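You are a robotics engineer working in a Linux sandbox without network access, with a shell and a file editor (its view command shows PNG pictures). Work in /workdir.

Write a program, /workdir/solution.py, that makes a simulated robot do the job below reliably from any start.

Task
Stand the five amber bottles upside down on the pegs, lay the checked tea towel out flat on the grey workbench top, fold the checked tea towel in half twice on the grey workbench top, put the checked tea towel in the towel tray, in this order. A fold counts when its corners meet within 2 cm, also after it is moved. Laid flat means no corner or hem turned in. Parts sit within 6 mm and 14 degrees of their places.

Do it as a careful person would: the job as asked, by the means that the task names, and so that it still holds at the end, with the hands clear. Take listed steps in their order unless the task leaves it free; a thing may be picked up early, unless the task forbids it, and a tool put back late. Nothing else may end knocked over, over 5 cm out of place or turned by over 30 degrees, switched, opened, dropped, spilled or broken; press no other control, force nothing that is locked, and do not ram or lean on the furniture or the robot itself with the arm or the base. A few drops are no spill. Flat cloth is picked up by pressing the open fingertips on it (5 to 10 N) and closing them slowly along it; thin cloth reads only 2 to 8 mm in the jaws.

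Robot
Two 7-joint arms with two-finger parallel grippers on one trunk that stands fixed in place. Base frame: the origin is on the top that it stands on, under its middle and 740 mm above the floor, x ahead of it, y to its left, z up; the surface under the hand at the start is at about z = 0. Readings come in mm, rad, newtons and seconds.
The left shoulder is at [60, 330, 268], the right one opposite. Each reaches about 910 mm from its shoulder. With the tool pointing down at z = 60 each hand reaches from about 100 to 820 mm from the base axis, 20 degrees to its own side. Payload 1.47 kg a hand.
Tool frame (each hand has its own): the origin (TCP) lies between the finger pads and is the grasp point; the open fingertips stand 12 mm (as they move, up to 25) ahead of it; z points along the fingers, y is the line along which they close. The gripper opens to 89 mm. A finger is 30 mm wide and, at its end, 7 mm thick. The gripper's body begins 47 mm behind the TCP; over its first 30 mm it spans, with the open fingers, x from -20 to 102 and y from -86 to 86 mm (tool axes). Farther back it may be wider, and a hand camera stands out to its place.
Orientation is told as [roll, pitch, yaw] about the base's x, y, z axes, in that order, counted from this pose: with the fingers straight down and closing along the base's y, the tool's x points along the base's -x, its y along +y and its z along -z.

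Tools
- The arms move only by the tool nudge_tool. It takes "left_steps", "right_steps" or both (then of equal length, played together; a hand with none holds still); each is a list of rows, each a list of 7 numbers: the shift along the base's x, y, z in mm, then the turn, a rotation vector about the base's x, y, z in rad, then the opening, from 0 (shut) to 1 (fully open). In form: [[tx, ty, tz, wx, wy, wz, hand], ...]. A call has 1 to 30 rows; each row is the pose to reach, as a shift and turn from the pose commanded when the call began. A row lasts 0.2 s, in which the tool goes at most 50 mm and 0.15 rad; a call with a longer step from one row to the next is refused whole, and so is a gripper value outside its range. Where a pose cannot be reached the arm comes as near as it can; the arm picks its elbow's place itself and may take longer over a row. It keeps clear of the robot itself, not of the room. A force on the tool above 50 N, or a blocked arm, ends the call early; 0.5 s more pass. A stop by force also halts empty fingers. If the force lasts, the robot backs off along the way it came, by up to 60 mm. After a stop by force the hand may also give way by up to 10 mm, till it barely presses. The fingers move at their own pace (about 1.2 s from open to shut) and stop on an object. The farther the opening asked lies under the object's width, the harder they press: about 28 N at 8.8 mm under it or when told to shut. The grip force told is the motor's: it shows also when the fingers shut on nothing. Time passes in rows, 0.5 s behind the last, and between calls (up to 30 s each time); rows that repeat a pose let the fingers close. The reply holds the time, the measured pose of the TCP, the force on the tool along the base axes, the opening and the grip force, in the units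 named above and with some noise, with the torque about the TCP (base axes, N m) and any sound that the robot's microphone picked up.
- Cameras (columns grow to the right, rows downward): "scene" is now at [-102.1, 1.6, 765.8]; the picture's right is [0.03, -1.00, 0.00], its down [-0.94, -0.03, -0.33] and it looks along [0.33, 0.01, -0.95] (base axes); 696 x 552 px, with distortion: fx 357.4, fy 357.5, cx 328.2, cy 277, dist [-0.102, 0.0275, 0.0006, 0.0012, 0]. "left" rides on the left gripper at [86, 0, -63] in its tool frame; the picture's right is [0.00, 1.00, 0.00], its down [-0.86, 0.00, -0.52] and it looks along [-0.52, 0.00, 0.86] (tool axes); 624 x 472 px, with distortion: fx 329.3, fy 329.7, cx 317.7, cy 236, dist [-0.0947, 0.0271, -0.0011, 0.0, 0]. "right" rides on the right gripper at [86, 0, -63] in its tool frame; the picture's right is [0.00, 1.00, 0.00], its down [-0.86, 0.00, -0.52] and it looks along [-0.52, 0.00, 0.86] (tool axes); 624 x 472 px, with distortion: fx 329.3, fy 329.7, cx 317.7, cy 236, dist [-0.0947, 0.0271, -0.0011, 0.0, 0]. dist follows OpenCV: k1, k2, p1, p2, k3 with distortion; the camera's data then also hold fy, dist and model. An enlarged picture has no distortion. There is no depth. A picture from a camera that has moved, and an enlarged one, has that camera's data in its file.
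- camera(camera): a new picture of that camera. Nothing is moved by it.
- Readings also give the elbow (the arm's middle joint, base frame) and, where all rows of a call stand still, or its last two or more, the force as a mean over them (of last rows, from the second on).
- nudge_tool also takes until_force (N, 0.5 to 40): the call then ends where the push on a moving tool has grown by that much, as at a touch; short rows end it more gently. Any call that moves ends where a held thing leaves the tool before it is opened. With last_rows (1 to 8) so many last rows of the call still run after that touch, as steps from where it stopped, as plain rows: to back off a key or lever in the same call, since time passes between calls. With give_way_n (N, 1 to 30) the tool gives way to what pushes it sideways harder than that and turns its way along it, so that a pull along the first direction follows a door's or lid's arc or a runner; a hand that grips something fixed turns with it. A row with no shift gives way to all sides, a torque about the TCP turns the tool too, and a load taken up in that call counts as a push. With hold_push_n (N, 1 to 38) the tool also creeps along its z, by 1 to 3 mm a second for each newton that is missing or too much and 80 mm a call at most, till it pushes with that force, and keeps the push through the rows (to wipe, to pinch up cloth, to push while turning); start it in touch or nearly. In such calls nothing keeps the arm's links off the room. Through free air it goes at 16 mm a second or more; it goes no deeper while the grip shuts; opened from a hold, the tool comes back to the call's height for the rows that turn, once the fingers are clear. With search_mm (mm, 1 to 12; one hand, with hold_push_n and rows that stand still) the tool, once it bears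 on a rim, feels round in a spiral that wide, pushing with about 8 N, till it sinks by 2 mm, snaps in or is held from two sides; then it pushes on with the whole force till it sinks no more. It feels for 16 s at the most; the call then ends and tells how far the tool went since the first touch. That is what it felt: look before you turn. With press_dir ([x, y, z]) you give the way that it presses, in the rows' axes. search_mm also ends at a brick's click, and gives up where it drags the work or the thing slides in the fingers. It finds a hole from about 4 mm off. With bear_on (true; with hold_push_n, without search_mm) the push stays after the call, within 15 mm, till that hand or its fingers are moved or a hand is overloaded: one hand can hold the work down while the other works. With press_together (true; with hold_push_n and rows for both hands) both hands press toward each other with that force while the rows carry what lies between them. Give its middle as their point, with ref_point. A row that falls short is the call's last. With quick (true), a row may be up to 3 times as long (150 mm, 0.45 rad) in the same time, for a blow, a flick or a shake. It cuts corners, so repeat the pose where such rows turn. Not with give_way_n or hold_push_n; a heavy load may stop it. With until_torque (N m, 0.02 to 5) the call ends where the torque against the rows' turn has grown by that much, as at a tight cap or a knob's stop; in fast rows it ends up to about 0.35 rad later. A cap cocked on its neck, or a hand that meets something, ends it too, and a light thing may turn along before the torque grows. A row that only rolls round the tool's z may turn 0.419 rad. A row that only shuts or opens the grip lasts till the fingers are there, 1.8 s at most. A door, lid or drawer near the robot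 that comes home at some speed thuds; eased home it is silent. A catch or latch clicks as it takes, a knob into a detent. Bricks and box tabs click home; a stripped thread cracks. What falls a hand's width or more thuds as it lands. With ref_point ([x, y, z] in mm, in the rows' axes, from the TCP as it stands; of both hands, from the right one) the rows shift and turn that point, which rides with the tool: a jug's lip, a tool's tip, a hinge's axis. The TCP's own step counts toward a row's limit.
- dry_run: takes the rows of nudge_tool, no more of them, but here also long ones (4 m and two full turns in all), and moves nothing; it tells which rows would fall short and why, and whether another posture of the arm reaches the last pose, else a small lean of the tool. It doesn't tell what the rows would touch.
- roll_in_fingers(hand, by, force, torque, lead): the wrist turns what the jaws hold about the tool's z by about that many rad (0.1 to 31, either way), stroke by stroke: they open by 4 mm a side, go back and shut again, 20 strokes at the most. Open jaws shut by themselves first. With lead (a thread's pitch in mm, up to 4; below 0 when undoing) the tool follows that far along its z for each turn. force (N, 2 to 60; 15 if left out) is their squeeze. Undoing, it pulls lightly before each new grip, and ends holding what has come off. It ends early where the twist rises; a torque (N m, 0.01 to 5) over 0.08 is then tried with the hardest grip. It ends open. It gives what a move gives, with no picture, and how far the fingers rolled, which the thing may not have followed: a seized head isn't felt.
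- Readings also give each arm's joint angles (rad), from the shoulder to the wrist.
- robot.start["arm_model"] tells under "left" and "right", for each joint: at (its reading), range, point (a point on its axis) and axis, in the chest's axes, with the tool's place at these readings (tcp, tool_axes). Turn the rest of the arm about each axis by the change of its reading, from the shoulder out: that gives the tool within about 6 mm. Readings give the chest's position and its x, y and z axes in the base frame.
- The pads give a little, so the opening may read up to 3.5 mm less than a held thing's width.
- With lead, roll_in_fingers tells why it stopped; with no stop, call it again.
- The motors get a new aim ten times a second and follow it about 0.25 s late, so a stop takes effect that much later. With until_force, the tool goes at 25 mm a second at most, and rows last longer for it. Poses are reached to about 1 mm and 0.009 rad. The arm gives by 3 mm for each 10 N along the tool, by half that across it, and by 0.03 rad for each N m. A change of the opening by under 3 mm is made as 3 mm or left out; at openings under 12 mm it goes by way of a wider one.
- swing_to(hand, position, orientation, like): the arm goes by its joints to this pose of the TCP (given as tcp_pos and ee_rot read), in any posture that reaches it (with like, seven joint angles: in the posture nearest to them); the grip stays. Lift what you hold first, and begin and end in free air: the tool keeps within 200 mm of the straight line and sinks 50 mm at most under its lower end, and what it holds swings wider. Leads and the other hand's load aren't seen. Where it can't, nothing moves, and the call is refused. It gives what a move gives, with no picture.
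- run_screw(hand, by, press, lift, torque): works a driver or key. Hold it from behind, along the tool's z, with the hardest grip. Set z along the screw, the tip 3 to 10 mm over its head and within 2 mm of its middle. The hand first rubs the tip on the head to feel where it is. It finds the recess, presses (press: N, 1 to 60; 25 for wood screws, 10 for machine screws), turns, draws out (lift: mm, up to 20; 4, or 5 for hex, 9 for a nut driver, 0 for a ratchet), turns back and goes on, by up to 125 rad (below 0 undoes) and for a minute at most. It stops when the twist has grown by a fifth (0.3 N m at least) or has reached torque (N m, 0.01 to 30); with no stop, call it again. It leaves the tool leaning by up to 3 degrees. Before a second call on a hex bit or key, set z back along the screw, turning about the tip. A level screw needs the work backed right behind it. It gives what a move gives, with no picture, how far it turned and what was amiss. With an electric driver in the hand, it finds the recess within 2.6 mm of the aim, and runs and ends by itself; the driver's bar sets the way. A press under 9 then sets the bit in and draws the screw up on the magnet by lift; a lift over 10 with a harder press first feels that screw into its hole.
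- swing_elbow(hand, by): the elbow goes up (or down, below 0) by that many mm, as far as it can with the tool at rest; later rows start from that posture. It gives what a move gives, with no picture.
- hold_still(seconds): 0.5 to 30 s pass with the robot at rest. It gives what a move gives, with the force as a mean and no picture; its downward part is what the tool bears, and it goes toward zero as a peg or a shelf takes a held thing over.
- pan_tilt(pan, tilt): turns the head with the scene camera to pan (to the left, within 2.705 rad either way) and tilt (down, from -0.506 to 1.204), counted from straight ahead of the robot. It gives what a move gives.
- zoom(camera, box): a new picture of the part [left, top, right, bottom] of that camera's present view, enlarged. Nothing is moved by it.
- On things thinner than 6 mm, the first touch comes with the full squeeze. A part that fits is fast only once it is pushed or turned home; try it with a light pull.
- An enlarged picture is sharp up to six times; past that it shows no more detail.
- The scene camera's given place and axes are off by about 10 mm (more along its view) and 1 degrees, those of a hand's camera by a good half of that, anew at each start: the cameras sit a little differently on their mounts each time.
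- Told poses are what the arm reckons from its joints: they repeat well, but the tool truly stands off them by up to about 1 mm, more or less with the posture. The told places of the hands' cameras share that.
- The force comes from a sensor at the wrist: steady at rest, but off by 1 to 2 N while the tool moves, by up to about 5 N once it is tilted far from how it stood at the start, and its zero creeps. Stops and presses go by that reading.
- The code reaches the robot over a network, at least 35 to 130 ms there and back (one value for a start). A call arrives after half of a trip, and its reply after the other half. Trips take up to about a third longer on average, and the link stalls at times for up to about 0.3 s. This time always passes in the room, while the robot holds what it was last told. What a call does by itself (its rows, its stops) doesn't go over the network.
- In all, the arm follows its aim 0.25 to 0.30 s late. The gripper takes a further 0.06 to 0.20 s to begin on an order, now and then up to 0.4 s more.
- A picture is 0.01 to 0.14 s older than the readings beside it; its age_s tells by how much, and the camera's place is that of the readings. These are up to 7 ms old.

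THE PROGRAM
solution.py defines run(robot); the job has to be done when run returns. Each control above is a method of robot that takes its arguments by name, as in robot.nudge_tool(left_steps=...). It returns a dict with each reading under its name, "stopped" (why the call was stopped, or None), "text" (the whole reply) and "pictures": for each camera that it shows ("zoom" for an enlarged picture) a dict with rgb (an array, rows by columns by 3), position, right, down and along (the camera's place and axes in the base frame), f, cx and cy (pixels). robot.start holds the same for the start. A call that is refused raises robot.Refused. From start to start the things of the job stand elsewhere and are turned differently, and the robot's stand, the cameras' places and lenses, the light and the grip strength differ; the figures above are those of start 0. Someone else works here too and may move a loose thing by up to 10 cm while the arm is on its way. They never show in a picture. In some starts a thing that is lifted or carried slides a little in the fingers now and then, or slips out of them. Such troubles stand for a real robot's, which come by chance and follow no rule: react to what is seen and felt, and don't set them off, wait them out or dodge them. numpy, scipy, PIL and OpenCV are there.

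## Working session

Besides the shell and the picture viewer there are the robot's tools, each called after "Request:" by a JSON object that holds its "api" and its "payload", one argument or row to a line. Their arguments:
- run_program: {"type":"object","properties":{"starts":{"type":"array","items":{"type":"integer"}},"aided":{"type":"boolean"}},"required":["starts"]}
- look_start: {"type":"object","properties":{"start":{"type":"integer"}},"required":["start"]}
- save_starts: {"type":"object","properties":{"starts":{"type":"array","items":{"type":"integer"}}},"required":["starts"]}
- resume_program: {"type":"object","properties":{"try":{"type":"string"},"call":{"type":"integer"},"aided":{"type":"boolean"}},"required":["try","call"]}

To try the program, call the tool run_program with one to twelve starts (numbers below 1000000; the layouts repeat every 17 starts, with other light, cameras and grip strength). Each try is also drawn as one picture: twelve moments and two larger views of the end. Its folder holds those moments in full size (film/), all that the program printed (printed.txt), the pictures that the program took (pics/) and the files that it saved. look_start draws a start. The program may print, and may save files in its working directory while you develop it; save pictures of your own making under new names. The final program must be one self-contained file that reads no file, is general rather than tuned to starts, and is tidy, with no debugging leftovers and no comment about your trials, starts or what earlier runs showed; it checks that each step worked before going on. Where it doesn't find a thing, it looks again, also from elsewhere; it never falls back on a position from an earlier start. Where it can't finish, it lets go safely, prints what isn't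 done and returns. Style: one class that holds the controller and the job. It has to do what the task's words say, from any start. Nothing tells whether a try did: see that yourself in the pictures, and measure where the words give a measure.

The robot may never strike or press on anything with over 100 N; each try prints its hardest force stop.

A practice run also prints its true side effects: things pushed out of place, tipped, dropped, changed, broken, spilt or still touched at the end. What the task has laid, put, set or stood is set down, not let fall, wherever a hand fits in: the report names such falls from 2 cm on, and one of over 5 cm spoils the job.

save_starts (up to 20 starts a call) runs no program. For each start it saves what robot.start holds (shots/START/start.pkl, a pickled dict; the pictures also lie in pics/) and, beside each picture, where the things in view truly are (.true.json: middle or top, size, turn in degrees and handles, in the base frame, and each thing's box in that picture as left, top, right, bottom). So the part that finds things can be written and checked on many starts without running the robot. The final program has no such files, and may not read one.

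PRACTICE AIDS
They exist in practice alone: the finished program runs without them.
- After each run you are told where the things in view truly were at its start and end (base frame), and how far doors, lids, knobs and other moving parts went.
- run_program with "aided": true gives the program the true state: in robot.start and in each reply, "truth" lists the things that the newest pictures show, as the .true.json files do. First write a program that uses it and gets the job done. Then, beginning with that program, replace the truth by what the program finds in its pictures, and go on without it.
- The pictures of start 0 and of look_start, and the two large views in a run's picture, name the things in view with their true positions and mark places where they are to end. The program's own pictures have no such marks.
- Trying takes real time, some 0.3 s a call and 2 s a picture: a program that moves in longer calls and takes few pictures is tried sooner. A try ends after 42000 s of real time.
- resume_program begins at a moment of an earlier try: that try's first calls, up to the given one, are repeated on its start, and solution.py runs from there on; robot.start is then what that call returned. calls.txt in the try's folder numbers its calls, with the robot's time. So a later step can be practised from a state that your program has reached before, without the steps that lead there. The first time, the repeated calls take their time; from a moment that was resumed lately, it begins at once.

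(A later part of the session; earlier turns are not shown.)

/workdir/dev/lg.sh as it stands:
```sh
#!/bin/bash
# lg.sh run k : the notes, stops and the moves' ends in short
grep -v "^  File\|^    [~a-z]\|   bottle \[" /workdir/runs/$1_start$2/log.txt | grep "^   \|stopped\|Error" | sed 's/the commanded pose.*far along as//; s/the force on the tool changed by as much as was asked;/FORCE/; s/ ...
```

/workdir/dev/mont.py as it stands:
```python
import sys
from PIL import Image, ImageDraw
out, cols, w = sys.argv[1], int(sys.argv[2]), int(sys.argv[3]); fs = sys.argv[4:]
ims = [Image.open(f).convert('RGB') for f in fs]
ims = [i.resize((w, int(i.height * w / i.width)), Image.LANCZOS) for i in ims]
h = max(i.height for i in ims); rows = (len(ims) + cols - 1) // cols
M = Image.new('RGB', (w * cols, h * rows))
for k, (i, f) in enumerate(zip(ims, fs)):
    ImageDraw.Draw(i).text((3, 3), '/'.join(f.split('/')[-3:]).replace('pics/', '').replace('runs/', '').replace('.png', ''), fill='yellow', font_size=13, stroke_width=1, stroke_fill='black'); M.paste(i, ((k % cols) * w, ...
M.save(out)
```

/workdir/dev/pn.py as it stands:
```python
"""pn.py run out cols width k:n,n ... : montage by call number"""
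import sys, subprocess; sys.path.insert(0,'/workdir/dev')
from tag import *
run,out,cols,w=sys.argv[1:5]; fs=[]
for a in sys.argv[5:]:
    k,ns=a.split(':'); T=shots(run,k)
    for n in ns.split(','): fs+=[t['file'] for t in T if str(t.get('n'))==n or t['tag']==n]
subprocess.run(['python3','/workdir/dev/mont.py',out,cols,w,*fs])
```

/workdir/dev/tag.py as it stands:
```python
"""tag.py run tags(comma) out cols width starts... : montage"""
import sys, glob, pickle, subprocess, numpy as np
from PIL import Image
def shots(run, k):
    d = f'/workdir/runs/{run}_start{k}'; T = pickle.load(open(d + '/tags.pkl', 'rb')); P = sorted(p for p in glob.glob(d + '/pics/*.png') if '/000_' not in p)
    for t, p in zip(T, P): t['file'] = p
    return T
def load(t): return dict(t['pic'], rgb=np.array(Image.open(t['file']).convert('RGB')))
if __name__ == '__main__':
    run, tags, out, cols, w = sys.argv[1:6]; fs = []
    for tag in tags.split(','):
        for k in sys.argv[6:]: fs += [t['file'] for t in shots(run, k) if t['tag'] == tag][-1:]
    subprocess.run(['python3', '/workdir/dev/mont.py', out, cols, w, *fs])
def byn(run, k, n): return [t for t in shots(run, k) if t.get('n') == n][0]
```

Request:
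{"api": "run_program", "payload": {
  "starts": [13,9,5,3,2,7,12,0,1,8,11,14],
  "aided": true
}}

```text
start 13: the program ran to its end; ended at 84 s after 39 calls; force stops 0; side effects: tea towel is still touched; picture: runs/017_start13/film.png
truly, at the start (base frame, mm): draining rack middle [227.0, -244.0, 52.0], turned -95.0 degrees; amber bottle middle [378.0, -404.0, 27.0], turned 82.0 degrees; amber bottle middle [386.0, -350.0, 27.0], turned 82.0 degrees; amber bottle middle [393.0, -298.0, 27.0], turned 82.0 degrees; amber bottle middle [401.0, -247.0, 27.0], turned 82.0 degrees; amber bottle middle [407.0, -198.0, 27.0], turned 82.0 degrees; checked tea towel middle [261.0, 110.0, 19.0], its own corners [[270.0, -32.0, 1.0], [325.0, 89.0, 2.0], [210.0, 199.0, 1.0], [190.0, 66.0, 1.0]], 27% lying open; grey workbench top top [123.0, 28.0, 0.0], turned 90.0 degrees; towel tray top [345.0, 426.0, 4.0], turned 91.0 degrees; rinsing board middle [320.0, -289.0, 8.0], turned 82.0 degrees; towel tray middle [345.0, 426.0, 13.0], turned 91.0 degrees
truly, at the end (base frame, mm): draining rack middle [227.0, -244.0, 52.0], turned -95.0 degrees; amber bottle middle [378.0, -404.0, 27.0], turned 82.0 degrees; amber bottle middle [386.0, -350.0, 27.0], turned 82.0 degrees; amber bottle middle [393.0, -298.0, 27.0], turned 82.0 degrees; amber bottle middle [401.0, -247.0, 27.0], turned 82.0 degrees; amber bottle middle [407.0, -198.0, 27.0], turned 82.0 degrees; checked tea towel middle [541.0, -72.0, -191.0], its own corners [[500.0, -79.0, 65.0], [485.0, -37.0, -329.0], [537.0, -170.0, -444.0], [580.0, 56.0, -175.0]], 9% lying open; grey workbench top top [123.0, 28.0, 0.0], turned 90.0 degrees; towel tray top [345.0, 426.0, 4.0], turned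 91.0 degrees; rinsing board middle [320.0, -289.0, 8.0], turned 82.0 degrees; towel tray middle [345.0, 426.0, 13.0], turned 91.0 degrees

start 9: the program ran to its end; ended at 30 s after 15 calls; force stops 0; side effects: tea towel is still touched; picture: runs/017_start9/film.png
truly, at the start (base frame, mm): draining rack middle [281.0, -339.0, 52.0], turned 104.0 degrees; amber bottle middle [456.0, -404.0, 27.0], turned 94.0 degrees; amber bottle middle [452.0, -349.0, 27.0], turned 94.0 degrees; amber bottle middle [448.0, -297.0, 27.0], turned 94.0 degrees; amber bottle middle [444.0, -245.0, 27.0], turned 94.0 degrees; amber bottle middle [441.0, -196.0, 27.0], turned 94.0 degrees; checked tea towel middle [261.0, 110.0, 19.0], its own corners [[270.0, -32.0, 1.0], [325.0, 89.0, 2.0], [210.0, 199.0, 1.0], [190.0, 66.0, 1.0]], 27% lying open; grey workbench top top [123.0, 28.0, 0.0], turned 90.0 degrees; towel tray top [347.0, 418.0, 4.0], turned 92.0 degrees; rinsing board middle [374.0, -304.0, 8.0], turned 94.0 degrees
truly, at the end (base frame, mm): draining rack middle [281.0, -339.0, 52.0], turned 104.0 degrees; amber bottle middle [456.0, -404.0, 27.0], turned 94.0 degrees; amber bottle middle [452.0, -349.0, 27.0], turned 94.0 degrees; amber bottle middle [448.0, -297.0, 27.0], turned 94.0 degrees; amber bottle middle [444.0, -245.0, 27.0], turned 94.0 degrees; amber bottle middle [441.0, -196.0, 27.0], turned 94.0 degrees; checked tea towel middle [261.0, 106.0, 18.0], its own corners [[282.0, -9.0, 1.0], [325.0, 84.0, 2.0], [210.0, 199.0, 1.0], [189.0, 66.0, 1.0]], 27% lying open; grey workbench top top [123.0, 28.0, 0.0], turned 90.0 degrees; towel tray top [347.0, 418.0, 4.0], turned 92.0 degrees; rinsing board middle [374.0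, -304.0, 8.0], turned 94.0 degrees; towel tray middle [347.0, 418.0, 13.0], turned 92.0 degrees

start 5: the program ran to its end; ended at 82 s after 34 calls; force stops 0; side effects: tea towel is still touched; picture: runs/017_start5/film.png
truly, at the start (base frame, mm): draining rack middle [228.0, -278.0, 52.0], turned 76.0 degrees; amber bottle middle [409.0, -381.0, 27.0], turned 88.0 degrees; amber bottle middle [411.0, -326.0, 27.0], turned 88.0 degrees; amber bottle middle [413.0, -274.0, 27.0], turned 88.0 degrees; amber bottle middle [414.0, -222.0, 27.0], turned 88.0 degrees; amber bottle middle [416.0, -173.0, 27.0], turned 88.0 degrees; checked tea towel middle [261.0, 110.0, 19.0], its own corners [[270.0, -32.0, 1.0], [325.0, 89.0, 2.0], [210.0, 199.0, 1.0], [190.0, 66.0, 1.0]], 27% lying open; grey workbench top top [123.0, 28.0, 0.0], turned 90.0 degrees; towel tray top [348.0, 367.0, 4.0], turned 87.0 degrees; rinsing board middle [339.0, -273.0, 8.0], turned 88.0 degrees; towel tray middle [348.0, 367.0, 13.0], turned 87.0 degrees
truly, at the end (base frame, mm): draining rack middle [228.0, -278.0, 52.0], turned 76.0 degrees; amber bottle middle [409.0, -381.0, 27.0], turned 88.0 degrees; amber bottle middle [411.0, -326.0, 27.0], turned 88.0 degrees; amber bottle middle [413.0, -274.0, 27.0], turned 88.0 degrees; amber bottle middle [414.0, -222.0, 27.0], turned 88.0 degrees; amber bottle middle [416.0, -173.0, 27.0], turned 88.0 degrees; checked tea towel middle [498.0, 145.0, 13.0], its own corners [[492.0, -96.0, 69.0], [408.0, 246.0, 28.0], [483.0, 405.0, 7.0], [354.0, 85.0, 1.0]], 42% lying open; grey workbench top top [123.0, 28.0, 0.0], turned 90.0 degrees; towel tray top [348.0, 367.0, 4.0], turned 87.0 degrees; rinsing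 board middle [339.0, -273.0, 8.0], turned 88.0 degrees; towel tray middle [348.0, 367.0, 13.0], turned 87.0 degrees

start 3: the program ran to its end; ended at 31 s after 15 calls; force stops 0; side effects: tea towel is still touched; picture: runs/017_start3/film.png
truly, at the start (base frame, mm): draining rack middle [264.0, -240.0, 52.0], turned 164.0 degrees; amber bottle middle [453.0, -377.0, 27.0], turned 87.0 degrees; amber bottle middle [456.0, -322.0, 27.0], turned 87.0 degrees; amber bottle middle [459.0, -270.0, 27.0], turned 87.0 degrees; amber bottle middle [462.0, -218.0, 27.0], turned 87.0 degrees; amber bottle middle [465.0, -169.0, 27.0], turned 87.0 degrees; checked tea towel middle [261.0, 110.0, 19.0], its own corners [[270.0, -32.0, 1.0], [325.0, 89.0, 2.0], [210.0, 199.0, 1.0], [190.0, 66.0, 1.0]], 27% lying open; grey workbench top top [123.0, 28.0, 0.0], turned 90.0 degrees; towel tray top [324.0, 399.0, 4.0], turned 91.0 degrees; rinsing board middle [385.0, -267.0, 8.0], turned 87.0 degrees; towel tray middle [324.0, 399.0, 13.0], turned 91.0 degrees
truly, at the end (base frame, mm): draining rack middle [264.0, -240.0, 52.0], turned 164.0 degrees; amber bottle middle [453.0, -377.0, 27.0], turned 87.0 degrees; amber bottle middle [456.0, -322.0, 27.0], turned 87.0 degrees; amber bottle middle [459.0, -270.0, 27.0], turned 87.0 degrees; amber bottle middle [462.0, -218.0, 27.0], turned 87.0 degrees; amber bottle middle [465.0, -169.0, 27.0], turned 87.0 degrees; checked tea towel middle [260.0, 106.0, 18.0], its own corners [[284.0, -8.0, 1.0], [324.0, 84.0, 2.0], [210.0, 199.0, 1.0], [189.0, 66.0, 1.0]], 27% lying open; grey workbench top top [123.0, 28.0, 0.0], turned 90.0 degrees; towel tray top [324.0, 399.0, 4.0], turned 91.0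 degrees; rinsing board middle [385.0, -267.0, 8.0], turned 87.0 degrees; towel tray middle [324.0, 399.0, 13.0], turned 91.0 degrees

start 2: the program ran to its end; ended at 85 s after 34 calls; force stops 0; side effects: tea towel is still touched; picture: runs/017_start2/film.png
truly, at the start (base frame, mm): draining rack middle [308.0, -229.0, 52.0], turned -98.0 degrees; amber bottle middle [415.0, -406.0, 27.0], turned 82.0 degrees; amber bottle middle [423.0, -351.0, 27.0], turned 82.0 degrees; amber bottle middle [431.0, -300.0, 27.0], turned 82.0 degrees; amber bottle middle [438.0, -248.0, 27.0], turned 82.0 degrees; amber bottle middle [445.0, -200.0, 27.0], turned 82.0 degrees; checked tea towel middle [261.0, 110.0, 19.0], its own corners [[270.0, -32.0, 1.0], [325.0, 89.0, 2.0], [211.0, 198.0, 1.0], [190.0, 63.0, 1.0]], 27% lying open; grey workbench top top [123.0, 28.0, 0.0], turned 90.0 degrees; towel tray top [348.0, 373.0, 4.0], turned 94.0 degrees; rinsing board middle [357.0, -290.0, 8.0], turned 82.0 degrees; towel tray middle [348.0, 373.0, 13.0], turned 94.0 degrees
truly, at the end (base frame, mm): draining rack middle [308.0, -229.0, 52.0], turned -98.0 degrees; amber bottle middle [415.0, -406.0, 27.0], turned 82.0 degrees; amber bottle middle [423.0, -351.0, 27.0], turned 82.0 degrees; amber bottle middle [431.0, -300.0, 27.0], turned 82.0 degrees; amber bottle middle [438.0, -248.0, 27.0], turned 82.0 degrees; amber bottle middle [445.0, -200.0, 27.0], turned 82.0 degrees; checked tea towel middle [472.0, 148.0, 14.0], its own corners [[489.0, -78.0, 70.0], [359.0, 251.0, 28.0], [502.0, 411.0, 1.0], [346.0, 91.0, 1.0]], 43% lying open; grey workbench top top [123.0, 28.0, 0.0], turned 90.0 degrees; towel tray top [348.0, 373.0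, 4.0], turned 94.0 degrees; rinsing board middle [357.0, -290.0, 8.0], turned 82.0 degrees; towel tray middle [348.0, 373.0, 13.0], turned 94.0 degrees

start 7: the program ran to its end; ended at 29 s after 15 calls; force stops 0; side effects: tea towel is still touched; picture: runs/017_start7/film.png
truly, at the start (base frame, mm): draining rack middle [299.0, -253.0, 52.0], turned 112.0 degrees; amber bottle middle [445.0, -392.0, 27.0], turned 96.0 degrees; amber bottle middle [440.0, -337.0, 27.0], turned 96.0 degrees; amber bottle middle [435.0, -285.0, 27.0], turned 96.0 degrees; amber bottle middle [430.0, -233.0, 27.0], turned 96.0 degrees; amber bottle middle [425.0, -185.0, 27.0], turned 96.0 degrees; checked tea towel middle [261.0, 110.0, 19.0], its own corners [[270.0, -32.0, 1.0], [325.0, 89.0, 2.0], [210.0, 199.0, 1.0], [190.0, 66.0, 1.0]], 27% lying open; grey workbench top top [123.0, 28.0, 0.0], turned 90.0 degrees; towel tray top [360.0, 373.0, 4.0], turned 87.0 degrees; rinsing board middle [361.0, -294.0, 8.0], turned 96.0 degrees; towel tray middle [360.0, 373.0, 13.0], turned 87.0 degrees
truly, at the end (base frame, mm): draining rack middle [299.0, -253.0, 52.0], turned 112.0 degrees; amber bottle middle [445.0, -392.0, 27.0], turned 96.0 degrees; amber bottle middle [440.0, -337.0, 27.0], turned 96.0 degrees; amber bottle middle [435.0, -285.0, 27.0], turned 96.0 degrees; amber bottle middle [430.0, -233.0, 27.0], turned 96.0 degrees; amber bottle middle [425.0, -185.0, 27.0], turned 96.0 degrees; checked tea towel middle [260.0, 106.0, 18.0], its own corners [[284.0, -8.0, 1.0], [324.0, 84.0, 2.0], [210.0, 199.0, 1.0], [189.0, 66.0, 1.0]], 27% lying open; grey workbench top top [123.0, 28.0, 0.0], turned 90.0 degrees; towel tray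 top [360.0, 373.0, 4.0], turned 87.0 degrees; rinsing board middle [361.0, -294.0, 8.0], turned 96.0 degrees; towel tray middle [360.0, 373.0, 13.0], turned 87.0 degrees

start 12: the program ran to its end; ended at 29 s after 15 calls; force stops 0; side effects: tea towel is still touched; picture: runs/017_start12/film.png
truly, at the start (base frame, mm): draining rack middle [369.0, -359.0, 52.0], turned -86.0 degrees; amber bottle middle [464.0, -373.0, 27.0], turned 94.0 degrees; amber bottle middle [460.0, -318.0, 27.0], turned 94.0 degrees; amber bottle middle [457.0, -266.0, 27.0], turned 94.0 degrees; amber bottle middle [453.0, -214.0, 27.0], turned 94.0 degrees; amber bottle middle [450.0, -165.0, 27.0], turned 94.0 degrees; checked tea towel middle [261.0, 110.0, 19.0], its own corners [[270.0, -32.0, 1.0], [325.0, 89.0, 2.0], [210.0, 199.0, 1.0], [190.0, 66.0, 1.0]], 27% lying open; grey workbench top top [123.0, 28.0, 0.0], turned 90.0 degrees; towel tray top [354.0, 383.0, 4.0], turned 95.0 degrees; rinsing board middle [383.0, -272.0, 8.0], turned 94.0 degrees; towel tray middle [354.0, 383.0, 13.0], turned 95.0 degrees
truly, at the end (base frame, mm): draining rack middle [369.0, -359.0, 52.0], turned -86.0 degrees; amber bottle middle [464.0, -373.0, 27.0], turned 94.0 degrees; amber bottle middle [460.0, -318.0, 27.0], turned 94.0 degrees; amber bottle middle [457.0, -266.0, 27.0], turned 94.0 degrees; amber bottle middle [453.0, -214.0, 27.0], turned 94.0 degrees; amber bottle middle [450.0, -165.0, 27.0], turned 94.0 degrees; checked tea towel middle [260.0, 106.0, 18.0], its own corners [[283.0, -8.0, 1.0], [324.0, 83.0, 2.0], [210.0, 199.0, 1.0], [189.0, 66.0, 1.0]], 27% lying open; grey workbench top top [123.0, 28.0, 0.0], turned 90.0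 degrees; towel tray top [354.0, 383.0, 4.0], turned 95.0 degrees; rinsing board middle [383.0, -272.0, 8.0], turned 94.0 degrees; towel tray middle [354.0, 383.0, 13.0], turned 95.0 degrees

start 0: the program ran to its end; ended at 77 s after 34 calls; force stops 0; side effects: tea towel is still touched; picture: runs/017_start0/film.png
truly, at the start (base frame, mm): draining rack middle [277.0, -320.0, 52.0], turned -101.0 degrees; amber bottle middle [452.0, -396.0, 27.0], turned 91.0 degrees; amber bottle middle [451.0, -341.0, 27.0], turned 91.0 degrees; amber bottle middle [450.0, -289.0, 27.0], turned 91.0 degrees; amber bottle middle [449.0, -237.0, 27.0], turned 91.0 degrees; amber bottle middle [448.0, -188.0, 27.0], turned 91.0 degrees; checked tea towel middle [263.0, 110.0, 23.0], its own corners [[270.0, -31.0, 1.0], [325.0, 90.0, 2.0], [213.0, 196.0, 16.0], [191.0, 89.0, 1.0]], 26% lying open; grey workbench top top [123.0, 28.0, 0.0], turned 90.0 degrees; towel tray top [328.0, 337.0, 4.0], turned 106.0 degrees; rinsing board middle [376.0, -292.0, 8.0], turned 91.0 degrees; towel tray middle [328.0, 337.0, 13.0], turned 106.0 degrees
truly, at the end (base frame, mm): draining rack middle [277.0, -320.0, 52.0], turned -101.0 degrees; amber bottle middle [452.0, -396.0, 27.0], turned 91.0 degrees; amber bottle middle [451.0, -341.0, 27.0], turned 91.0 degrees; amber bottle middle [450.0, -289.0, 27.0], turned 91.0 degrees; amber bottle middle [449.0, -237.0, 27.0], turned 91.0 degrees; amber bottle middle [448.0, -188.0, 27.0], turned 91.0 degrees; checked tea towel middle [497.0, 93.0, 13.0], its own corners [[494.0, -133.0, 70.0], [435.0, 209.0, 1.0], [485.0, 350.0, 26.0], [350.0, 2.0, 1.0]], 42% lying open; grey workbench top top [123.0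, 28.0, 0.0], turned 90.0 degrees; towel tray top [328.0, 337.0, 4.0], turned 106.0 degrees; rinsing board middle [376.0, -292.0, 8.0], turned 91.0 degrees; towel tray middle [328.0, 337.0, 13.0], turned 106.0 degrees

start 1: the program ran to its end; ended at 80 s after 34 calls; force stops 0; side effects: tea towel is still touched; picture: runs/017_start1/film.png
truly, at the start (base frame, mm): draining rack middle [242.0, -357.0, 49.0], turned -90.0 degrees; amber bottle middle [464.0, -487.0, 27.0], turned 91.0 degrees; amber bottle middle [462.0, -432.0, 27.0], turned 91.0 degrees; amber bottle middle [461.0, -380.0, 27.0], turned 91.0 degrees; amber bottle middle [460.0, -328.0, 27.0], turned 91.0 degrees; amber bottle middle [459.0, -279.0, 27.0], turned 91.0 degrees; checked tea towel middle [263.0, 8.0, 21.0], its own corners [[270.0, -131.0, 1.0], [324.0, -11.0, 2.0], [210.0, 95.0, 1.0], [187.0, -40.0, 6.0]], 25% lying open; grey workbench top top [123.0, -72.0, 0.0], turned 90.0 degrees; towel tray top [302.0, 237.0, 4.0], turned 82.0 degrees; painted t-shirt middle [160.0, -656.0, 32.0], its own corners (two of the hem, then the upper outer ends) [[239.0, -652.0, 1.0], [167.0, -660.0, 1.0], [111.0, -558.0, 1.0], [215.0, -733.0, 1.0]], the middle of its top edge [76.0, -634.0, 5.0], 21% lying open
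truly, at the end (base frame, mm): draining rack middle [242.0, -357.0, 49.0], turned -90.0 degrees; amber bottle middle [464.0, -487.0, 27.0], turned 91.0 degrees; amber bottle middle [462.0, -432.0, 27.0], turned 91.0 degrees; amber bottle middle [461.0, -380.0, 27.0], turned 91.0 degrees; amber bottle middle [460.0, -328.0, 27.0], turned 91.0 degrees; amber bottle middle [459.0, -279.0, 27.0], turned 91.0 degrees; checked tea towel middle [493.0, 30.0, 11.0], its own corners [[490.0, -212.0, 70.0], [415.0, 131.0, 19.0], [520.0, 273.0, 1.0], [362.0, -49.0, 1.0]], 39% lying open; grey workbench top top [123.0, -72.0, 0.0], turned 90.0 degrees; towel tray top [302.0, 237.0, 4.0], turned 82.0 degrees; rinsing board middle [387.0, -383.0, 8.0], turned 91.0 degrees; towel tray middle [302.0, 237.0, 13.0], turned 82.0 degrees

start 8: the program ran to its end; ended at 72 s after 34 calls; force stops 0; side effects: tea towel is still touched; picture: runs/017_start8/film.png
truly, at the start (base frame, mm): draining rack middle [240.0, -384.0, 50.0], turned -96.0 degrees; amber bottle middle [453.0, -493.0, 27.0], turned 91.0 degrees; amber bottle middle [452.0, -438.0, 27.0], turned 91.0 degrees; amber bottle middle [451.0, -386.0, 27.0], turned 91.0 degrees; amber bottle middle [450.0, -334.0, 27.0], turned 91.0 degrees; amber bottle middle [449.0, -285.0, 27.0], turned 91.0 degrees; checked tea towel middle [261.0, 10.0, 19.0], its own corners [[270.0, -132.0, 1.0], [325.0, -11.0, 2.0], [210.0, 99.0, 1.0], [189.0, -33.0, 1.0]], 27% lying open; grey workbench top top [123.0, -72.0, 0.0], turned 90.0 degrees; towel tray top [307.0, 286.0, 4.0], turned 85.0 degrees; rinsing board middle [377.0, -389.0, 8.0], turned 91.0 degrees
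truly, at the end (base frame, mm): draining rack middle [240.0, -384.0, 50.0], turned -96.0 degrees; amber bottle middle [453.0, -493.0, 27.0], turned 91.0 degrees; amber bottle middle [452.0, -438.0, 27.0], turned 91.0 degrees; amber bottle middle [451.0, -386.0, 27.0], turned 91.0 degrees; amber bottle middle [450.0, -334.0, 27.0], turned 91.0 degrees; amber bottle middle [449.0, -285.0, 27.0], turned 91.0 degrees; checked tea towel middle [485.0, 50.0, 13.0], its own corners [[489.0, -185.0, 70.0], [386.0, 145.0, 14.0], [514.0, 304.0, 3.0], [363.0, -20.0, 1.0]], 35% lying open; grey workbench top top [123.0, -72.0, 0.0], turned 90.0 degrees; towel tray top [307.0, 286.0, 4.0], turned 85.0 degrees; rinsing board middle [377.0, -389.0, 8.0], turned 91.0 degrees; towel tray middle [307.0, 286.0, 13.0], turned 85.0 degrees

start 11: the program ran to its end; ended at 82 s after 37 calls; force stops 0; side effects: tea towel is still touched; picture: runs/017_start11/film.png
truly, at the start (base frame, mm): draining rack middle [240.0, -349.0, 52.0], turned 56.0 degrees; amber bottle middle [411.0, -487.0, 27.0], turned 78.0 degrees; amber bottle middle [422.0, -433.0, 27.0], turned 78.0 degrees; amber bottle middle [432.0, -382.0, 27.0], turned 78.0 degrees; amber bottle middle [443.0, -332.0, 27.0], turned 78.0 degrees; amber bottle middle [453.0, -284.0, 27.0], turned 78.0 degrees; checked tea towel middle [261.0, 10.0, 19.0], its own corners [[270.0, -132.0, 1.0], [325.0, -11.0, 2.0], [210.0, 98.0, 1.0], [189.0, -33.0, 1.0]], 27% lying open; grey workbench top top [123.0, -72.0, 0.0], turned 90.0 degrees; towel tray top [309.0, 267.0, 4.0], turned 91.0 degrees; rinsing board middle [360.0, -369.0, 8.0], turned 78.0 degrees; painted t-shirt middle [160.0, -656.0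, 32.0], its own corners (two of the hem, then the upper outer ends) [[239.0, -652.0, 1.0], [167.0, -660.0, 1.0], [111.0, -558.0, 1.0], [215.0, -733.0, 1.0]], the middle of its top edge [76.0, -634.0, 5.0], 21% lying open; towel tray middle [309.0, 267.0, 13.0], turned 91.0 degrees
truly, at the end (base frame, mm): draining rack middle [240.0, -349.0, 52.0], turned 56.0 degrees; amber bottle middle [411.0, -487.0, 27.0], turned 78.0 degrees; amber bottle middle [422.0, -433.0, 27.0], turned 78.0 degrees; amber bottle middle [432.0, -382.0, 27.0], turned 78.0 degrees; amber bottle middle [443.0, -332.0, 27.0], turned 78.0 degrees; amber bottle middle [453.0, -284.0, 27.0], turned 78.0 degrees; checked tea towel middle [487.0, 42.0, 2.0], its own corners [[501.0, -192.0, 67.0], [344.0, 139.0, 23.0], [543.0, 294.0, -67.0], [425.0, -7.0, 1.0]], 48% lying open; grey workbench top top [123.0, -72.0, 0.0], turned 90.0 degrees; towel tray top [309.0, 267.0, 4.0], turned 91.0 degrees; rinsing board middle [360.0, -369.0, 8.0], turned 78.0 degrees; towel tray middle [309.0, 267.0, 13.0], turned 91.0 degrees

start 14: the program ran to its end; ended at 74 s after 34 calls; force stops 0; side effects: tea towel is still touched; picture: runs/017_start14/film.png
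truly, at the start (base frame, mm): draining rack middle [292.0, -387.0, 52.0], turned -103.0 degrees; amber bottle middle [437.0, -467.0, 27.0], turned 90.0 degrees; amber bottle middle [437.0, -413.0, 27.0], turned 90.0 degrees; amber bottle middle [437.0, -361.0, 27.0], turned 90.0 degrees; amber bottle middle [437.0, -309.0, 27.0], turned 90.0 degrees; amber bottle middle [437.0, -259.0, 27.0], turned 90.0 degrees; checked tea towel middle [261.0, 10.0, 19.0], its own corners [[270.0, -132.0, 1.0], [325.0, -11.0, 2.0], [210.0, 99.0, 1.0], [189.0, -33.0, 1.0]], 27% lying open; grey workbench top top [123.0, -72.0, 0.0], turned 90.0 degrees; towel tray top [318.0, 278.0, 4.0], turned 94.0 degrees; rinsing board middle [363.0, -362.0, 8.0], turned 90.0 degrees; painted t-shirt middle [160.0, -656.0, 32.0], its own corners (two of the hem, then the upper outer ends) [[239.0, -652.0, 1.0], [167.0, -660.0, 1.0], [111.0, -558.0, 1.0], [215.0, -733.0, 1.0]], the middle of its top edge [76.0, -634.0, 5.0], 21% lying open; towel tray middle [318.0, 278.0, 13.0], turned 94.0 degrees
truly, at the end (base frame, mm): draining rack middle [292.0, -387.0, 52.0], turned -103.0 degrees; amber bottle middle [437.0, -467.0, 27.0], turned 90.0 degrees; amber bottle middle [437.0, -413.0, 27.0], turned 90.0 degrees; amber bottle middle [437.0, -361.0, 27.0], turned 90.0 degrees; amber bottle middle [437.0, -309.0, 27.0], turned 90.0 degrees; amber bottle middle [437.0, -259.0, 27.0], turned 90.0 degrees; checked tea towel middle [478.0, 63.0, 12.0], its own corners [[503.0, -185.0, 65.0], [378.0, 137.0, 1.0], [506.0, 321.0, 24.0], [441.0, -5.0, 1.0]], 40% lying open; grey workbench top top [123.0, -72.0, 0.0], turned 90.0 degrees; towel tray top [318.0, 278.0, 4.0], turned 94.0 degrees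; rinsing board middle [363.0, -362.0, 8.0], turned 90.0 degrees; towel tray middle [318.0, 278.0, 13.0], turned 94.0 degrees
```

```bash
cd /workdir; tail -4 runs/017_start9/log.txt | cut -c1-200; for k in 13 5 2 0 1 8 11 14; do echo "== $k"; dev/lg.sh 017 $k 130; done; python3 dev/pn.py 017 /tmp/m.png 4 400 5:tip,laid 14:tip,laid
```

```text
#12 pinch nudge t=24.9 r7  r[281.1, -9.8, 139.5][0.0, -0.001, -0.466] F[-0.6, -0.1, 0.2] w53.9 q[0.96, -0.14, 0.0, 2.47, -0.0, 0.81, -1.71]
#13 pinch camer t=24.9 r2  
#14 pinch nudge t=26.4 r17  r[281.0, -9.4, 26.3][0.002, 0.003, -0.475] F[-0.3, 0.2, 0.6] w53.9 q[0.95, 0.15, 0.02, 2.55, 0.0, 0.44, -1.7]
#15 pinch nudge t=30.4 r72  r[282.4, -7.5, 27.3][0.012, 0.002, -0.476] F[-0.6, 0.6, 7.0] w0.0 q[0.94, 0.15, 0.02, 2.55, 0.0, 0.43, -1.7]
== 13
   T scene [[270, -32, 1], [325, 89, 2], [210, 199, 1], [190, 66, 1]] 0.27 79.0 88.7 88.7
   T heap [[270, -32, 1], [325, 89, 2], [210, 199, 1], [190, 66, 1]] 0.27 79.0 88.7 88.7
   T tip [[567, -69, 261], [413, -75, 1], [304, 201, 1], [448, -34, 6]] 0.29 273.0 88.7 1.5
#26 stretch nudge t=55.4 r38 stopped in row 11 (right hand): FORCE   l[417.6, 325.1, 396.3][0.0, 0.005, 0.4] F[-0.1, -2.8, -0.4] w
   diagonal 495.92
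   T laid [[499, -78, 65], [396, 260, 1], [486, 421, 70], [449, 125, 1]] 0.32 87.0 3.2 2.1
   side 218.64
   T laid [[501, -77, 66], [395, 261, 1], [488, 420, 70], [461, 126, 1]] 0.31 86.0 3.2 2.1
   side 216.87
   T laid [[500, -78, 66], [397, 264, 1], [487, 421, 70], [461, 126, 1]] 0.31 87.0 3.2 2.1
   side 217.63
   T laid [[500, -79, 65], [496, -94, -328], [506, -200, -434], [544, 75, -171]] 0.09 77.0 53.6 1.5
   side 285.22
== 5
   T scene [[270, -32, 1], [325, 89, 2], [210, 199, 1], [190, 66, 1]] 0.27 79.0 88.8 88.8
   T heap [[270, -32, 1], [325, 89, 2], [210, 199, 1], [190, 66, 1]] 0.27 79.0 88.8 88.8
   T tip [[561, -75, 264], [369, -93, 1], [320, 152, 1], [487, 14, 6]] 0.29 277.0 88.8 2.5
#26 stretch nudge t=61.5 r39 stopped in row 12 (left hand): FORCE  t l[417.9, 315.8, 395.6][0.012, 0.003, 0.396] F[-0.5, -2.3, -0.
   diagonal 507.72
   T laid [[490, -94, 70], [400, 254, 22], [490, 415, 70], [356, 92, 1]] 0.36 85.0 2.5 2.5
   side 239.4
   T laid [[492, -95, 68], [398, 252, 23], [490, 414, 69], [356, 91, 1]] 0.37 84.0 2.5 2.5
   side 239.96
   T laid [[492, -95, 69], [400, 251, 24], [490, 414, 69], [359, 92, 1]] 0.36 85.0 2.5 2.5
   side 239.34
   T laid [[492, -96, 69], [408, 246, 28], [483, 405, 7], [354, 85, 1]] 0.42 81.0 54.5 2.5
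   side 237.55
== 2
   T scene [[270, -32, 1], [325, 89, 2], [211, 198, 1], [190, 63, 1]] 0.27 79.0 88.8 88.8
   T heap [[270, -32, 1], [325, 89, 2], [211, 198, 1], [190, 63, 1]] 0.27 79.0 88.8 88.8
   T tip [[559, -55, 265], [393, 99, 4], [335, 171, 1], [477, 29, 12]] 0.23 278.0 88.8 2.3
#26 stretch nudge t=63.3 r49 stopped in row 12 (right hand): FORCE   l[416.8, 338.2, 396.2][0.009, 0.007, 0.402] F[0.2, -2.6, -0.2
   diagonal 514.64
   T laid [[489, -79, 70], [352, 266, 22], [490, 437, 74], [352, 108, 1]] 0.39 83.0 2.1 2.7
   side 241.87
   T laid [[488, -77, 69], [351, 265, 23], [490, 437, 74], [353, 108, 1]] 0.39 84.0 2.1 2.7
   side 238.9
   T laid [[489, -78, 70], [351, 263, 24], [490, 437, 73], [353, 106, 1]] 0.38 83.0 2.1 2.7
   side 238.98
   T laid [[489, -78, 70], [359, 251, 28], [502, 411, 1], [346, 91, 1]] 0.43 83.0 54.0 2.3
   side 231.89
== 0
   T scene [[270, -31, 1], [325, 90, 2], [213, 196, 16], [191, 89, 1]] 0.26 80.0 88.8 88.8
   T heap [[270, -31, 1], [325, 90, 2], [213, 196, 16], [191, 89, 1]] 0.26 80.0 88.8 88.8
   T tip [[563, -119, 265], [393, -93, 15], [323, 98, 2], [525, -90, 18]] 0.23 278.0 88.8 1.9
#26 stretch nudge t=56.3 r40 stopped in row 11 (left hand): FORCE  t l[417.4, 271.4, 394.7][0.012, -0.002, 0.401] F[0.2, -2.9, -0.
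   diagonal 499.14
   T laid [[493, -132, 70], [411, 227, 1], [490, 370, 71], [354, 19, 1]] 0.34 83.0 1.9 1.9
   side 216.52
   T laid [[495, -133, 69], [443, 214, 1], [487, 371, 69], [358, 18, 1]] 0.33 82.0 1.9 1.9
   side 214.93
   T laid [[494, -132, 71], [444, 214, 1], [484, 376, 68], [357, 18, 1]] 0.33 84.0 1.9 1.9
   side 214.87
   T laid [[494, -133, 70], [435, 209, 1], [485, 350, 26], [350, 2, 1]] 0.42 83.0 53.6 1.9
   side 209.1
== 1
   T scene [[270, -131, 1], [324, -11, 2], [210, 95, 1], [187, -40, 6]] 0.25 81.0 88.7 88.7
   T heap [[270, -131, 1], [324, -11, 2], [210, 95, 1], [187, -40, 6]] 0.25 81.0 88.7 88.7
   T tip [[559, -195, 266], [415, -154, 1], [299, 85, 10], [473, -214, 1]] 0.29 275.0 88.7 2.3
#26 stretch nudge t=58.9 r35 stopped in row 11 (left hand): FORCE  t l[417.8, 194.0, 395.7][0.003, -0.001, 0.394] F[-0.2, -3.8, 0.
   diagonal 503.22
   T laid [[490, -212, 71], [415, 136, 7], [489, 292, 78], [375, -43, 1]] 0.32 91.0 2.9 2.3
   side 216.07
   T laid [[490, -212, 69], [416, 136, 5], [489, 291, 76], [369, -38, 1]] 0.33 90.0 2.9 2.3
   side 222.58
   T laid [[490, -212, 70], [416, 137, 5], [489, 291, 78], [369, -37, 1]] 0.33 91.0 2.9 2.3
   side 223.67
   T laid [[490, -212, 70], [415, 131, 19], [520, 273, 1], [362, -49, 1]] 0.39 79.0 53.9 2.3
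   side 218.44
== 8
   T scene [[270, -132, 1], [325, -11, 2], [210, 99, 1], [189, -33, 1]] 0.27 79.0 88.8 88.8
   T heap [[270, -132, 1], [325, -11, 2], [210, 99, 1], [189, -33, 1]] 0.27 79.0 88.8 88.8
   T tip [[559, -176, 265], [437, -147, 1], [285, 73, 1], [555, -214, -9]] 0.26 277.0 88.8 2.0
#26 stretch nudge t=51.6 r39 stopped in row 9 (right hand): FORCE  t l[417.9, 200.6, 396.2][0.004, 0.002, 0.401] F[0.0, -2.9, 0.0]
   diagonal 481.72
   T laid [[489, -183, 71], [380, 149, 19], [489, 298, 73], [369, -12, 1]] 0.32 86.0 2.8 2.0
   side 220.32
   T laid [[489, -183, 70], [380, 149, 17], [489, 299, 73], [367, -11, 1]] 0.32 86.0 2.8 2.0
   side 221.88
   T laid [[489, -184, 70], [380, 149, 16], [488, 298, 73], [366, -11, 1]] 0.32 86.0 2.8 2.0
   side 223.2
   T laid [[489, -185, 70], [386, 145, 14], [514, 304, 3], [363, -20, 1]] 0.35 82.0 53.5 2.0
   side 218.77
== 11
   T scene [[270, -132, 1], [325, -11, 2], [210, 98, 1], [189, -33, 1]] 0.27 80.0 88.8 88.8
   T heap [[270, -132, 1], [325, -11, 2], [210, 98, 1], [189, -33, 1]] 0.27 80.0 88.8 88.8
   T tip [[566, -170, 263], [368, -26, 3], [330, 3, 1], [462, -60, 30]] 0.2 272.0 88.8 2.0
   T tip [[567, -170, 263], [398, -4, 8], [315, 49, 1], [478, -86, 9]] 0.25 272.0 88.8 2.0
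#29 stretch nudge t=62.3 r55 stopped in row 13 (left hand): FORCE  t l[416.8, 236.3, 394.5][0.011, 0.002, 0.393] F[0.2, -3.0, -0.5
   diagonal 520.94
   T laid [[501, -191, 69], [337, 153, 25], [489, 335, 71], [436, 21, 1]] 0.41 84.0 2.0 2.0
   side 231.93
   T laid [[499, -191, 68], [337, 152, 26], [488, 333, 71], [439, 21, 1]] 0.4 84.0 2.0 2.0
   side 230.29
   T laid [[501, -192, 67], [337, 151, 26], [488, 334, 71], [439, 22, 1]] 0.41 85.0 2.0 2.0
   side 232.37
   T laid [[501, -192, 67], [344, 139, 23], [543, 294, -67], [425, -7, 1]] 0.48 76.0 53.6 2.0
   side 210.61
== 14
   T scene [[270, -132, 1], [325, -11, 2], [210, 99, 1], [189, -33, 1]] 0.27 79.0 88.8 88.8
   T heap [[270, -132, 1], [325, -11, 2], [210, 99, 1], [189, -33, 1]] 0.27 79.0 88.8 88.8
   T tip [[560, -167, 266], [461, -67, 1], [323, 88, 1], [507, -34, 23]] 0.28 275.0 88.8 2.7
#26 stretch nudge t=54.2 r38 stopped in row 11 (right hand): FORCE   l[417.2, 216.0, 396.2][0.003, 0.0, 0.398] F[0.0, -2.5, -0.2] 
   diagonal 492.23
   T laid [[503, -184, 66], [378, 143, 15], [489, 315, 70], [435, 7, 1]] 0.38 84.0 2.7 3.3
   side 212.91
   T laid [[503, -184, 66], [375, 142, 14], [490, 314, 71], [448, 8, 1]] 0.37 84.0 2.7 2.7
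   side 210.03
   T laid [[503, -183, 66], [376, 142, 14], [488, 315, 70], [451, 7, 1]] 0.37 84.0 2.7 2.7
   side 207.43
   T laid [[503, -185, 65], [378, 137, 1], [506, 321, 24], [441, -5, 1]] 0.4 79.0 54.0 2.4
   side 200.85
```

View /tmp/m.png

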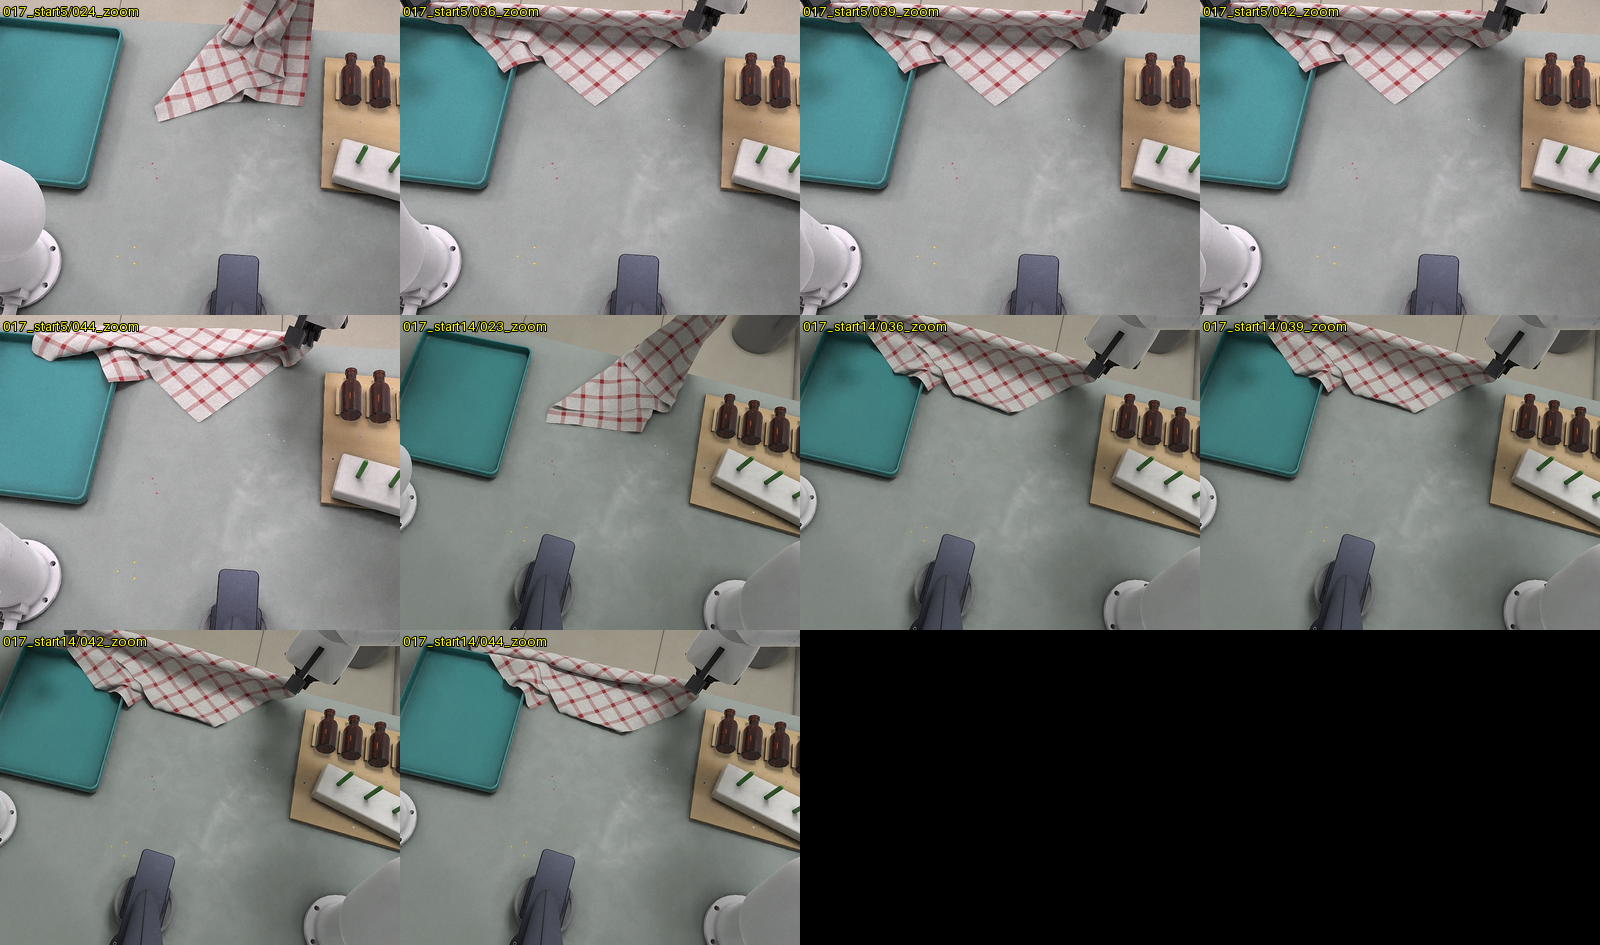

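```bash
cd /workdir; for k in 13 9 5 3 2 7 12 0 1 8 11 14; do echo $k $(grep -E "^span|^side| diag | laid " runs/013_start$k/log.txt | sed 's/^#[0-9]* t=[0-9]* //; s/, .., ...0, ..//' | cut -c1-110 | head -4); done; grep -n "" runs/017_start5/log.txt | sed -n 28,40p | cut -c1-330; grep -n "" runs/013_start5/log.txt | sed -n 16,26p | cut -c1-420
```

```text
13 span 510 diag ([[420, -187, 378], [439, 165, 183], [420, 327, 381], [429, -18, 152]], 0.19, 396.0, '') w 2.5 8.4 laid ([[490, -84, 72], [377, 263, 1], [492, 420, 79], [290, 93, 1]], 0.46, 94.0, '') w 2.5 8.4 side 276
9 span 503 diag ([[419, -199, 375], [431, 131, 154], [416, 306, 370], [419, -23, 161]], 0.19, 391.0, '') w 3.5 8.0 laid ([[489, -105, 70], [340, 225, 1], [488, 388, 68], [341, 60, 2]], 0.45, 86.0, '') w 3.1 8.0 side 232
5 span 488 diag ([[419, -189, 385], [446, 133, 171], [411, 298, 382], [425, -23, 159]], 0.15, 400.0, '') w 2.8 2.5 laid ([[488, -95, 81], [352, 223, 3], [485, 379, 81], [297, 80, 1]], 0.45, 96.0, '') w 2.8 2.5 side 271
3 span 487 diag ([[422, -183, 374], [467, 143, 169], [409, 311, 356], [421, -25, 167]], 0.18, 392.0, '') w 2.9 3.5 laid ([[491, -82, 68], [345, 241, 1], [481, 398, 56], [310, 91, 1]], 0.44, 85.0, '') w 2.9 3.3 side 259
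2 span 481 diag ([[422, -167, 373], [436, 169, 180], [419, 318, 366], [408, -9, 163]], 0.18, 390.0, '') w 2.7 3.1 laid ([[491, -68, 70], [357, 264, 22], [492, 406, 66], [309, 101, 1]], 0.43, 89.0, '') w 2.7 3.1 side 258
7 span 483 diag ([[421, -180, 375], [432, 149, 166], [415, 304, 392], [409, -16, 163]], 0.17, 401.0, '') w 2.4 3.2 laid ([[491, -84, 70], [343, 237, 12], [487, 386, 89], [309, 90, 1]], 0.44, 98.0, '') w 2.4 2.8 side 261
12 span 508 diag ([[419, -198, 382], [411, 136, 176], [419, 311, 370], [398, -20, 161]], 0.22, 397.0, '') w 2.4 2.9 laid ([[488, -108, 77], [313, 205, 1], [491, 391, 71], [300, 71, 1]], 0.49, 92.0, '') w 1.9 2.9 side 270
0 span 497 diag ([[415, -232, 375], [445, 67, 210], [421, 266, 370], [464, -69, 197]], 0.15, 389.0, '') w 1.9 2.4 laid ([[484, -268, 69], [383, 32, 1], [494, 219, 70], [386, -71, 1]], 0.27, 84.0, '') w 1.9 2.4 side 228
1 span 484 diag ([[419, -307, 374], [437, 11, 157], [417, 181, 367], [412, -153, 151]], 0.17, 393.0, '') w 11.3 3.5 laid ([[491, -203, 70], [326, 112, 26], [489, 274, 67], [297, -45, 1]], 0.48, 89.0, '') w 10.7 2.9 side 260
8 span 476 diag ([[416, -284, 387], [453, 21, 155], [419, 192, 370], [418, -114, 157]], 0.17, 401.0, '') w 2.8 2.8 laid ([[487, -202, 81], [343, 953, 68], [301, -25, 1]], 0.46, 96.0, '') w 2.8 2.8 side 269
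11 span 533 diag ([[417, -295, 388], [433, 19, 161], [418, 238, 374], [443, -42, 274]], 0.19, 402.0, '') w 2.0 2.8 laid ([[486, -329, 84], [339, -22, 1], [493, 192, 74], [487, -117, 4]], 0.3, 97.0, '') w 1.6 2.8 side 274
14 span 501 diag ([[419, -287, 375], [442, 34, 170], [401, 207, 384], [410, -127, 164]], 0.18, 395.0, '') w 3.3 2.7 laid ([[490, -181, 69], [333, 132, 2], [476, 299, 83], [293, -15, 1]], 0.48, 90.0, '') w 3.3 2.4 side 266
28:#25 together nudge t=58.2 r40  l[418.1, 256.8, 396.0][0.014, 0.002, 0.396] F[-0.2, -0.4, -0.3] w2.5 q[0.72, -0.38, -0.39, 1.9, -0.15, 1.61, -2.4] r[419.3, -145.1, 399.9][-0.009, 0.002, -0.4] F[-0.5, 0.2, -0.1] w2.5 q[0.6, -0.22, -0.1, 1.78, -0.03, 1.59, -2.24]
29:#26 stretch nudge t=61.5 r39 stopped in row 12 (left hand): the force on the tool changed by as much as was asked; the commanded pose now lies on the row's line, as far along as t l[417.9, 315.8, 395.6][0.012, 0.003, 0.396] F[-0.5, -2.3, -0.3] w2.5 q[0.67, -0.43, -0.46, 1.92, -0.19, 1.62, -2.51] r[419.8, -203.9, 400.2][-0.007
30:   diagonal 507.72
31:#27 together nudge t=66.6 r69  l[490.1, 414.6, 95.5][0.005, -0.002, 0.745] F[-0.7, -1.7, -0.2] w2.5 q[0.65, 0.16, -0.84, 2.34, 0.17, 0.71, -2.72] r[489.2, -93.1, 95.9][0.005, 0.002, -0.403] F[-0.2, 1.6, 0.2] w2.5 q[0.56, 0.25, -0.06, 2.14, 0.03, 0.75, -2.26]
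32:#28 _shot zoom t=66.6 r3  
33:   T laid [[490, -94, 70], [400, 254, 22], [490, 415, 70], [356, 92, 1]] 0.36 85.0 2.5 2.5
34:   side 239.4
35:#29 together nudge t=72.5 r62  l[489.9, 413.5, 94.7][-0.003, 0.0, 0.74] F[-0.4, -1.8, -0.1] w2.5 q[0.82, 0.2, -1.02, 2.34, 0.26, 0.72, -2.79] r[490.5, -93.7, 94.4][0.0, 0.0, -0.4] F[0.1, 1.2, -0.2] w2.5 q[0.56, 0.26, -0.06, 2.14, 0.02, 0.75, -2.26]
36:#30 _shot zoom t=72.5 r2  
37:   T laid [[492, -95, 68], [398, 252, 23], [490, 414, 69], [356, 91, 1]] 0.37 84.0 2.5 2.5
38:   side 239.96
39:#31 together nudge t=78.5 r57  l[489.7, 414.2, 95.1][0.0, 0.0, 0.745] F[-0.3, -1.7, -0.1] w2.5 q[0.94, 0.25, -1.14, 2.33, 0.34, 0.74, -2.84] r[490.3, -94.1, 94.7][-0.004, -0.004, -0.398] F[0.2, 1.8, 0.0] w2.5 q[0.53, 0.25, -0.03, 2.14, 0.0, 0.75, -2.24]
40:#32 _shot zoom t=78.5 r3  
16:#22 6 rows t=43.6 real 17  {'l': ([334.6, 155.8, 27.0], [-0.003, 0.003, 0.782], [-0.2, 0.1, 0.1], 54.0, [99.1, 303.1, 562.1], [0.178, -0.017, 0.391, 2.772, 0.028, 0.384, -1.817])}
17:#23 8 rows t=51.8 real 94  {'l': ([336.8, 154.5, 27.1], [-0.012, -0.002, 0.782], [-0.2, 0.2, 6.7], 5.5, [100.1, 302.0, 561.9], [0.178, -0.014, 0.391, 2.772, 0.016, 0.37, -1.806])}
18:#24 11 rows t=54.6 real 39  {'l': ([417.8, 256.6, 396.3], [0.011, 0.007, 0.405], [-0.6, -0.3, 0.0], 2.8, [10.9, 336.1, 562.1], [0.161, -0.344, 0.035, 1.899, 0.007, 1.597, -2.543]), 'r': ([419.3, -145.3, 399.4], [0.002, -0.002, -0.396], [-0.3, 0.0, -0.1], 2.5, [44.9, -331.9, 565.0], [0.398, -0.225, 0.066, 1.787, 0.014, 1.576, -2.285])}
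19:#25 14 rows t=57.4 real 38 stopped in row 9 (right hand): the force on the tool changed by as much as was asked; the commanded pose now lies on the row's line, as far along as the tool go {'l': ([416.7, 299.4, 395.6], [0.009, 0.007, 0.395], [-0.4, -3.3, -0.5], 2.8, [4.0, 340.1, 559.9], [0.136, -0.368, -0.037, 1.923, -0.017, 1.597, -2.646]), 'r': ([420.7, -188.7, 399.6], [0.007, 0.002, -0.393], [0.0, 3.2, -0.4], 2.
20:span 488
21:#26 t=57 diag ([[419, -189, 385], [446, 133, 171], [411, 298, 382], [425, -23, 159]], 0.15, 400.0, '') w 2.8 2.5
22:#27 19 rows t=61.8 real 54  {'l': ([490.0, 382.9, 95.2], [-0.002, -0.002, 0.674], [-0.7, -2.3, 0.0], 2.8, [138.0, 334.1, 555.1], [0.086, 0.089, -0.208, 2.36, 0.028, 0.691, -2.611]), 'r': ([489.9, -94.8, 96.6], [-0.005, 0.0, -0.405], [-0.1, 2.4, 0.3], 2.5, [171.0, -276.0, 538.9], [0.415, 0.25, 0.089, 2.135, -0.037, 0.761, -2.21])}
23:#28 t=62 laid ([[488, -95, 81], [352, 223, 3], [485, 379, 81], [297, 80, 1]], 0.45, 96.0, '') w 2.8 2.5
24:side 271
25:#29 9 rows t=65.1 real 40  {'l': ([490.2, 382.2, 285.3], [-0.002, -0.002, 0.672], [-0.4, -0.1, -0.6], 52.8, [66.0, 340.0, 565.0], [0.087, -0.155, -0.194, 2.042, -0.03, 1.25, -2.566])}
26:#30 t=65 freed ([[488, -95, 81], [363, 213, 1], [535, 364, -58], [286, 68, 1]], 0.5, 96.0, '') w 52.8 2.5
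```

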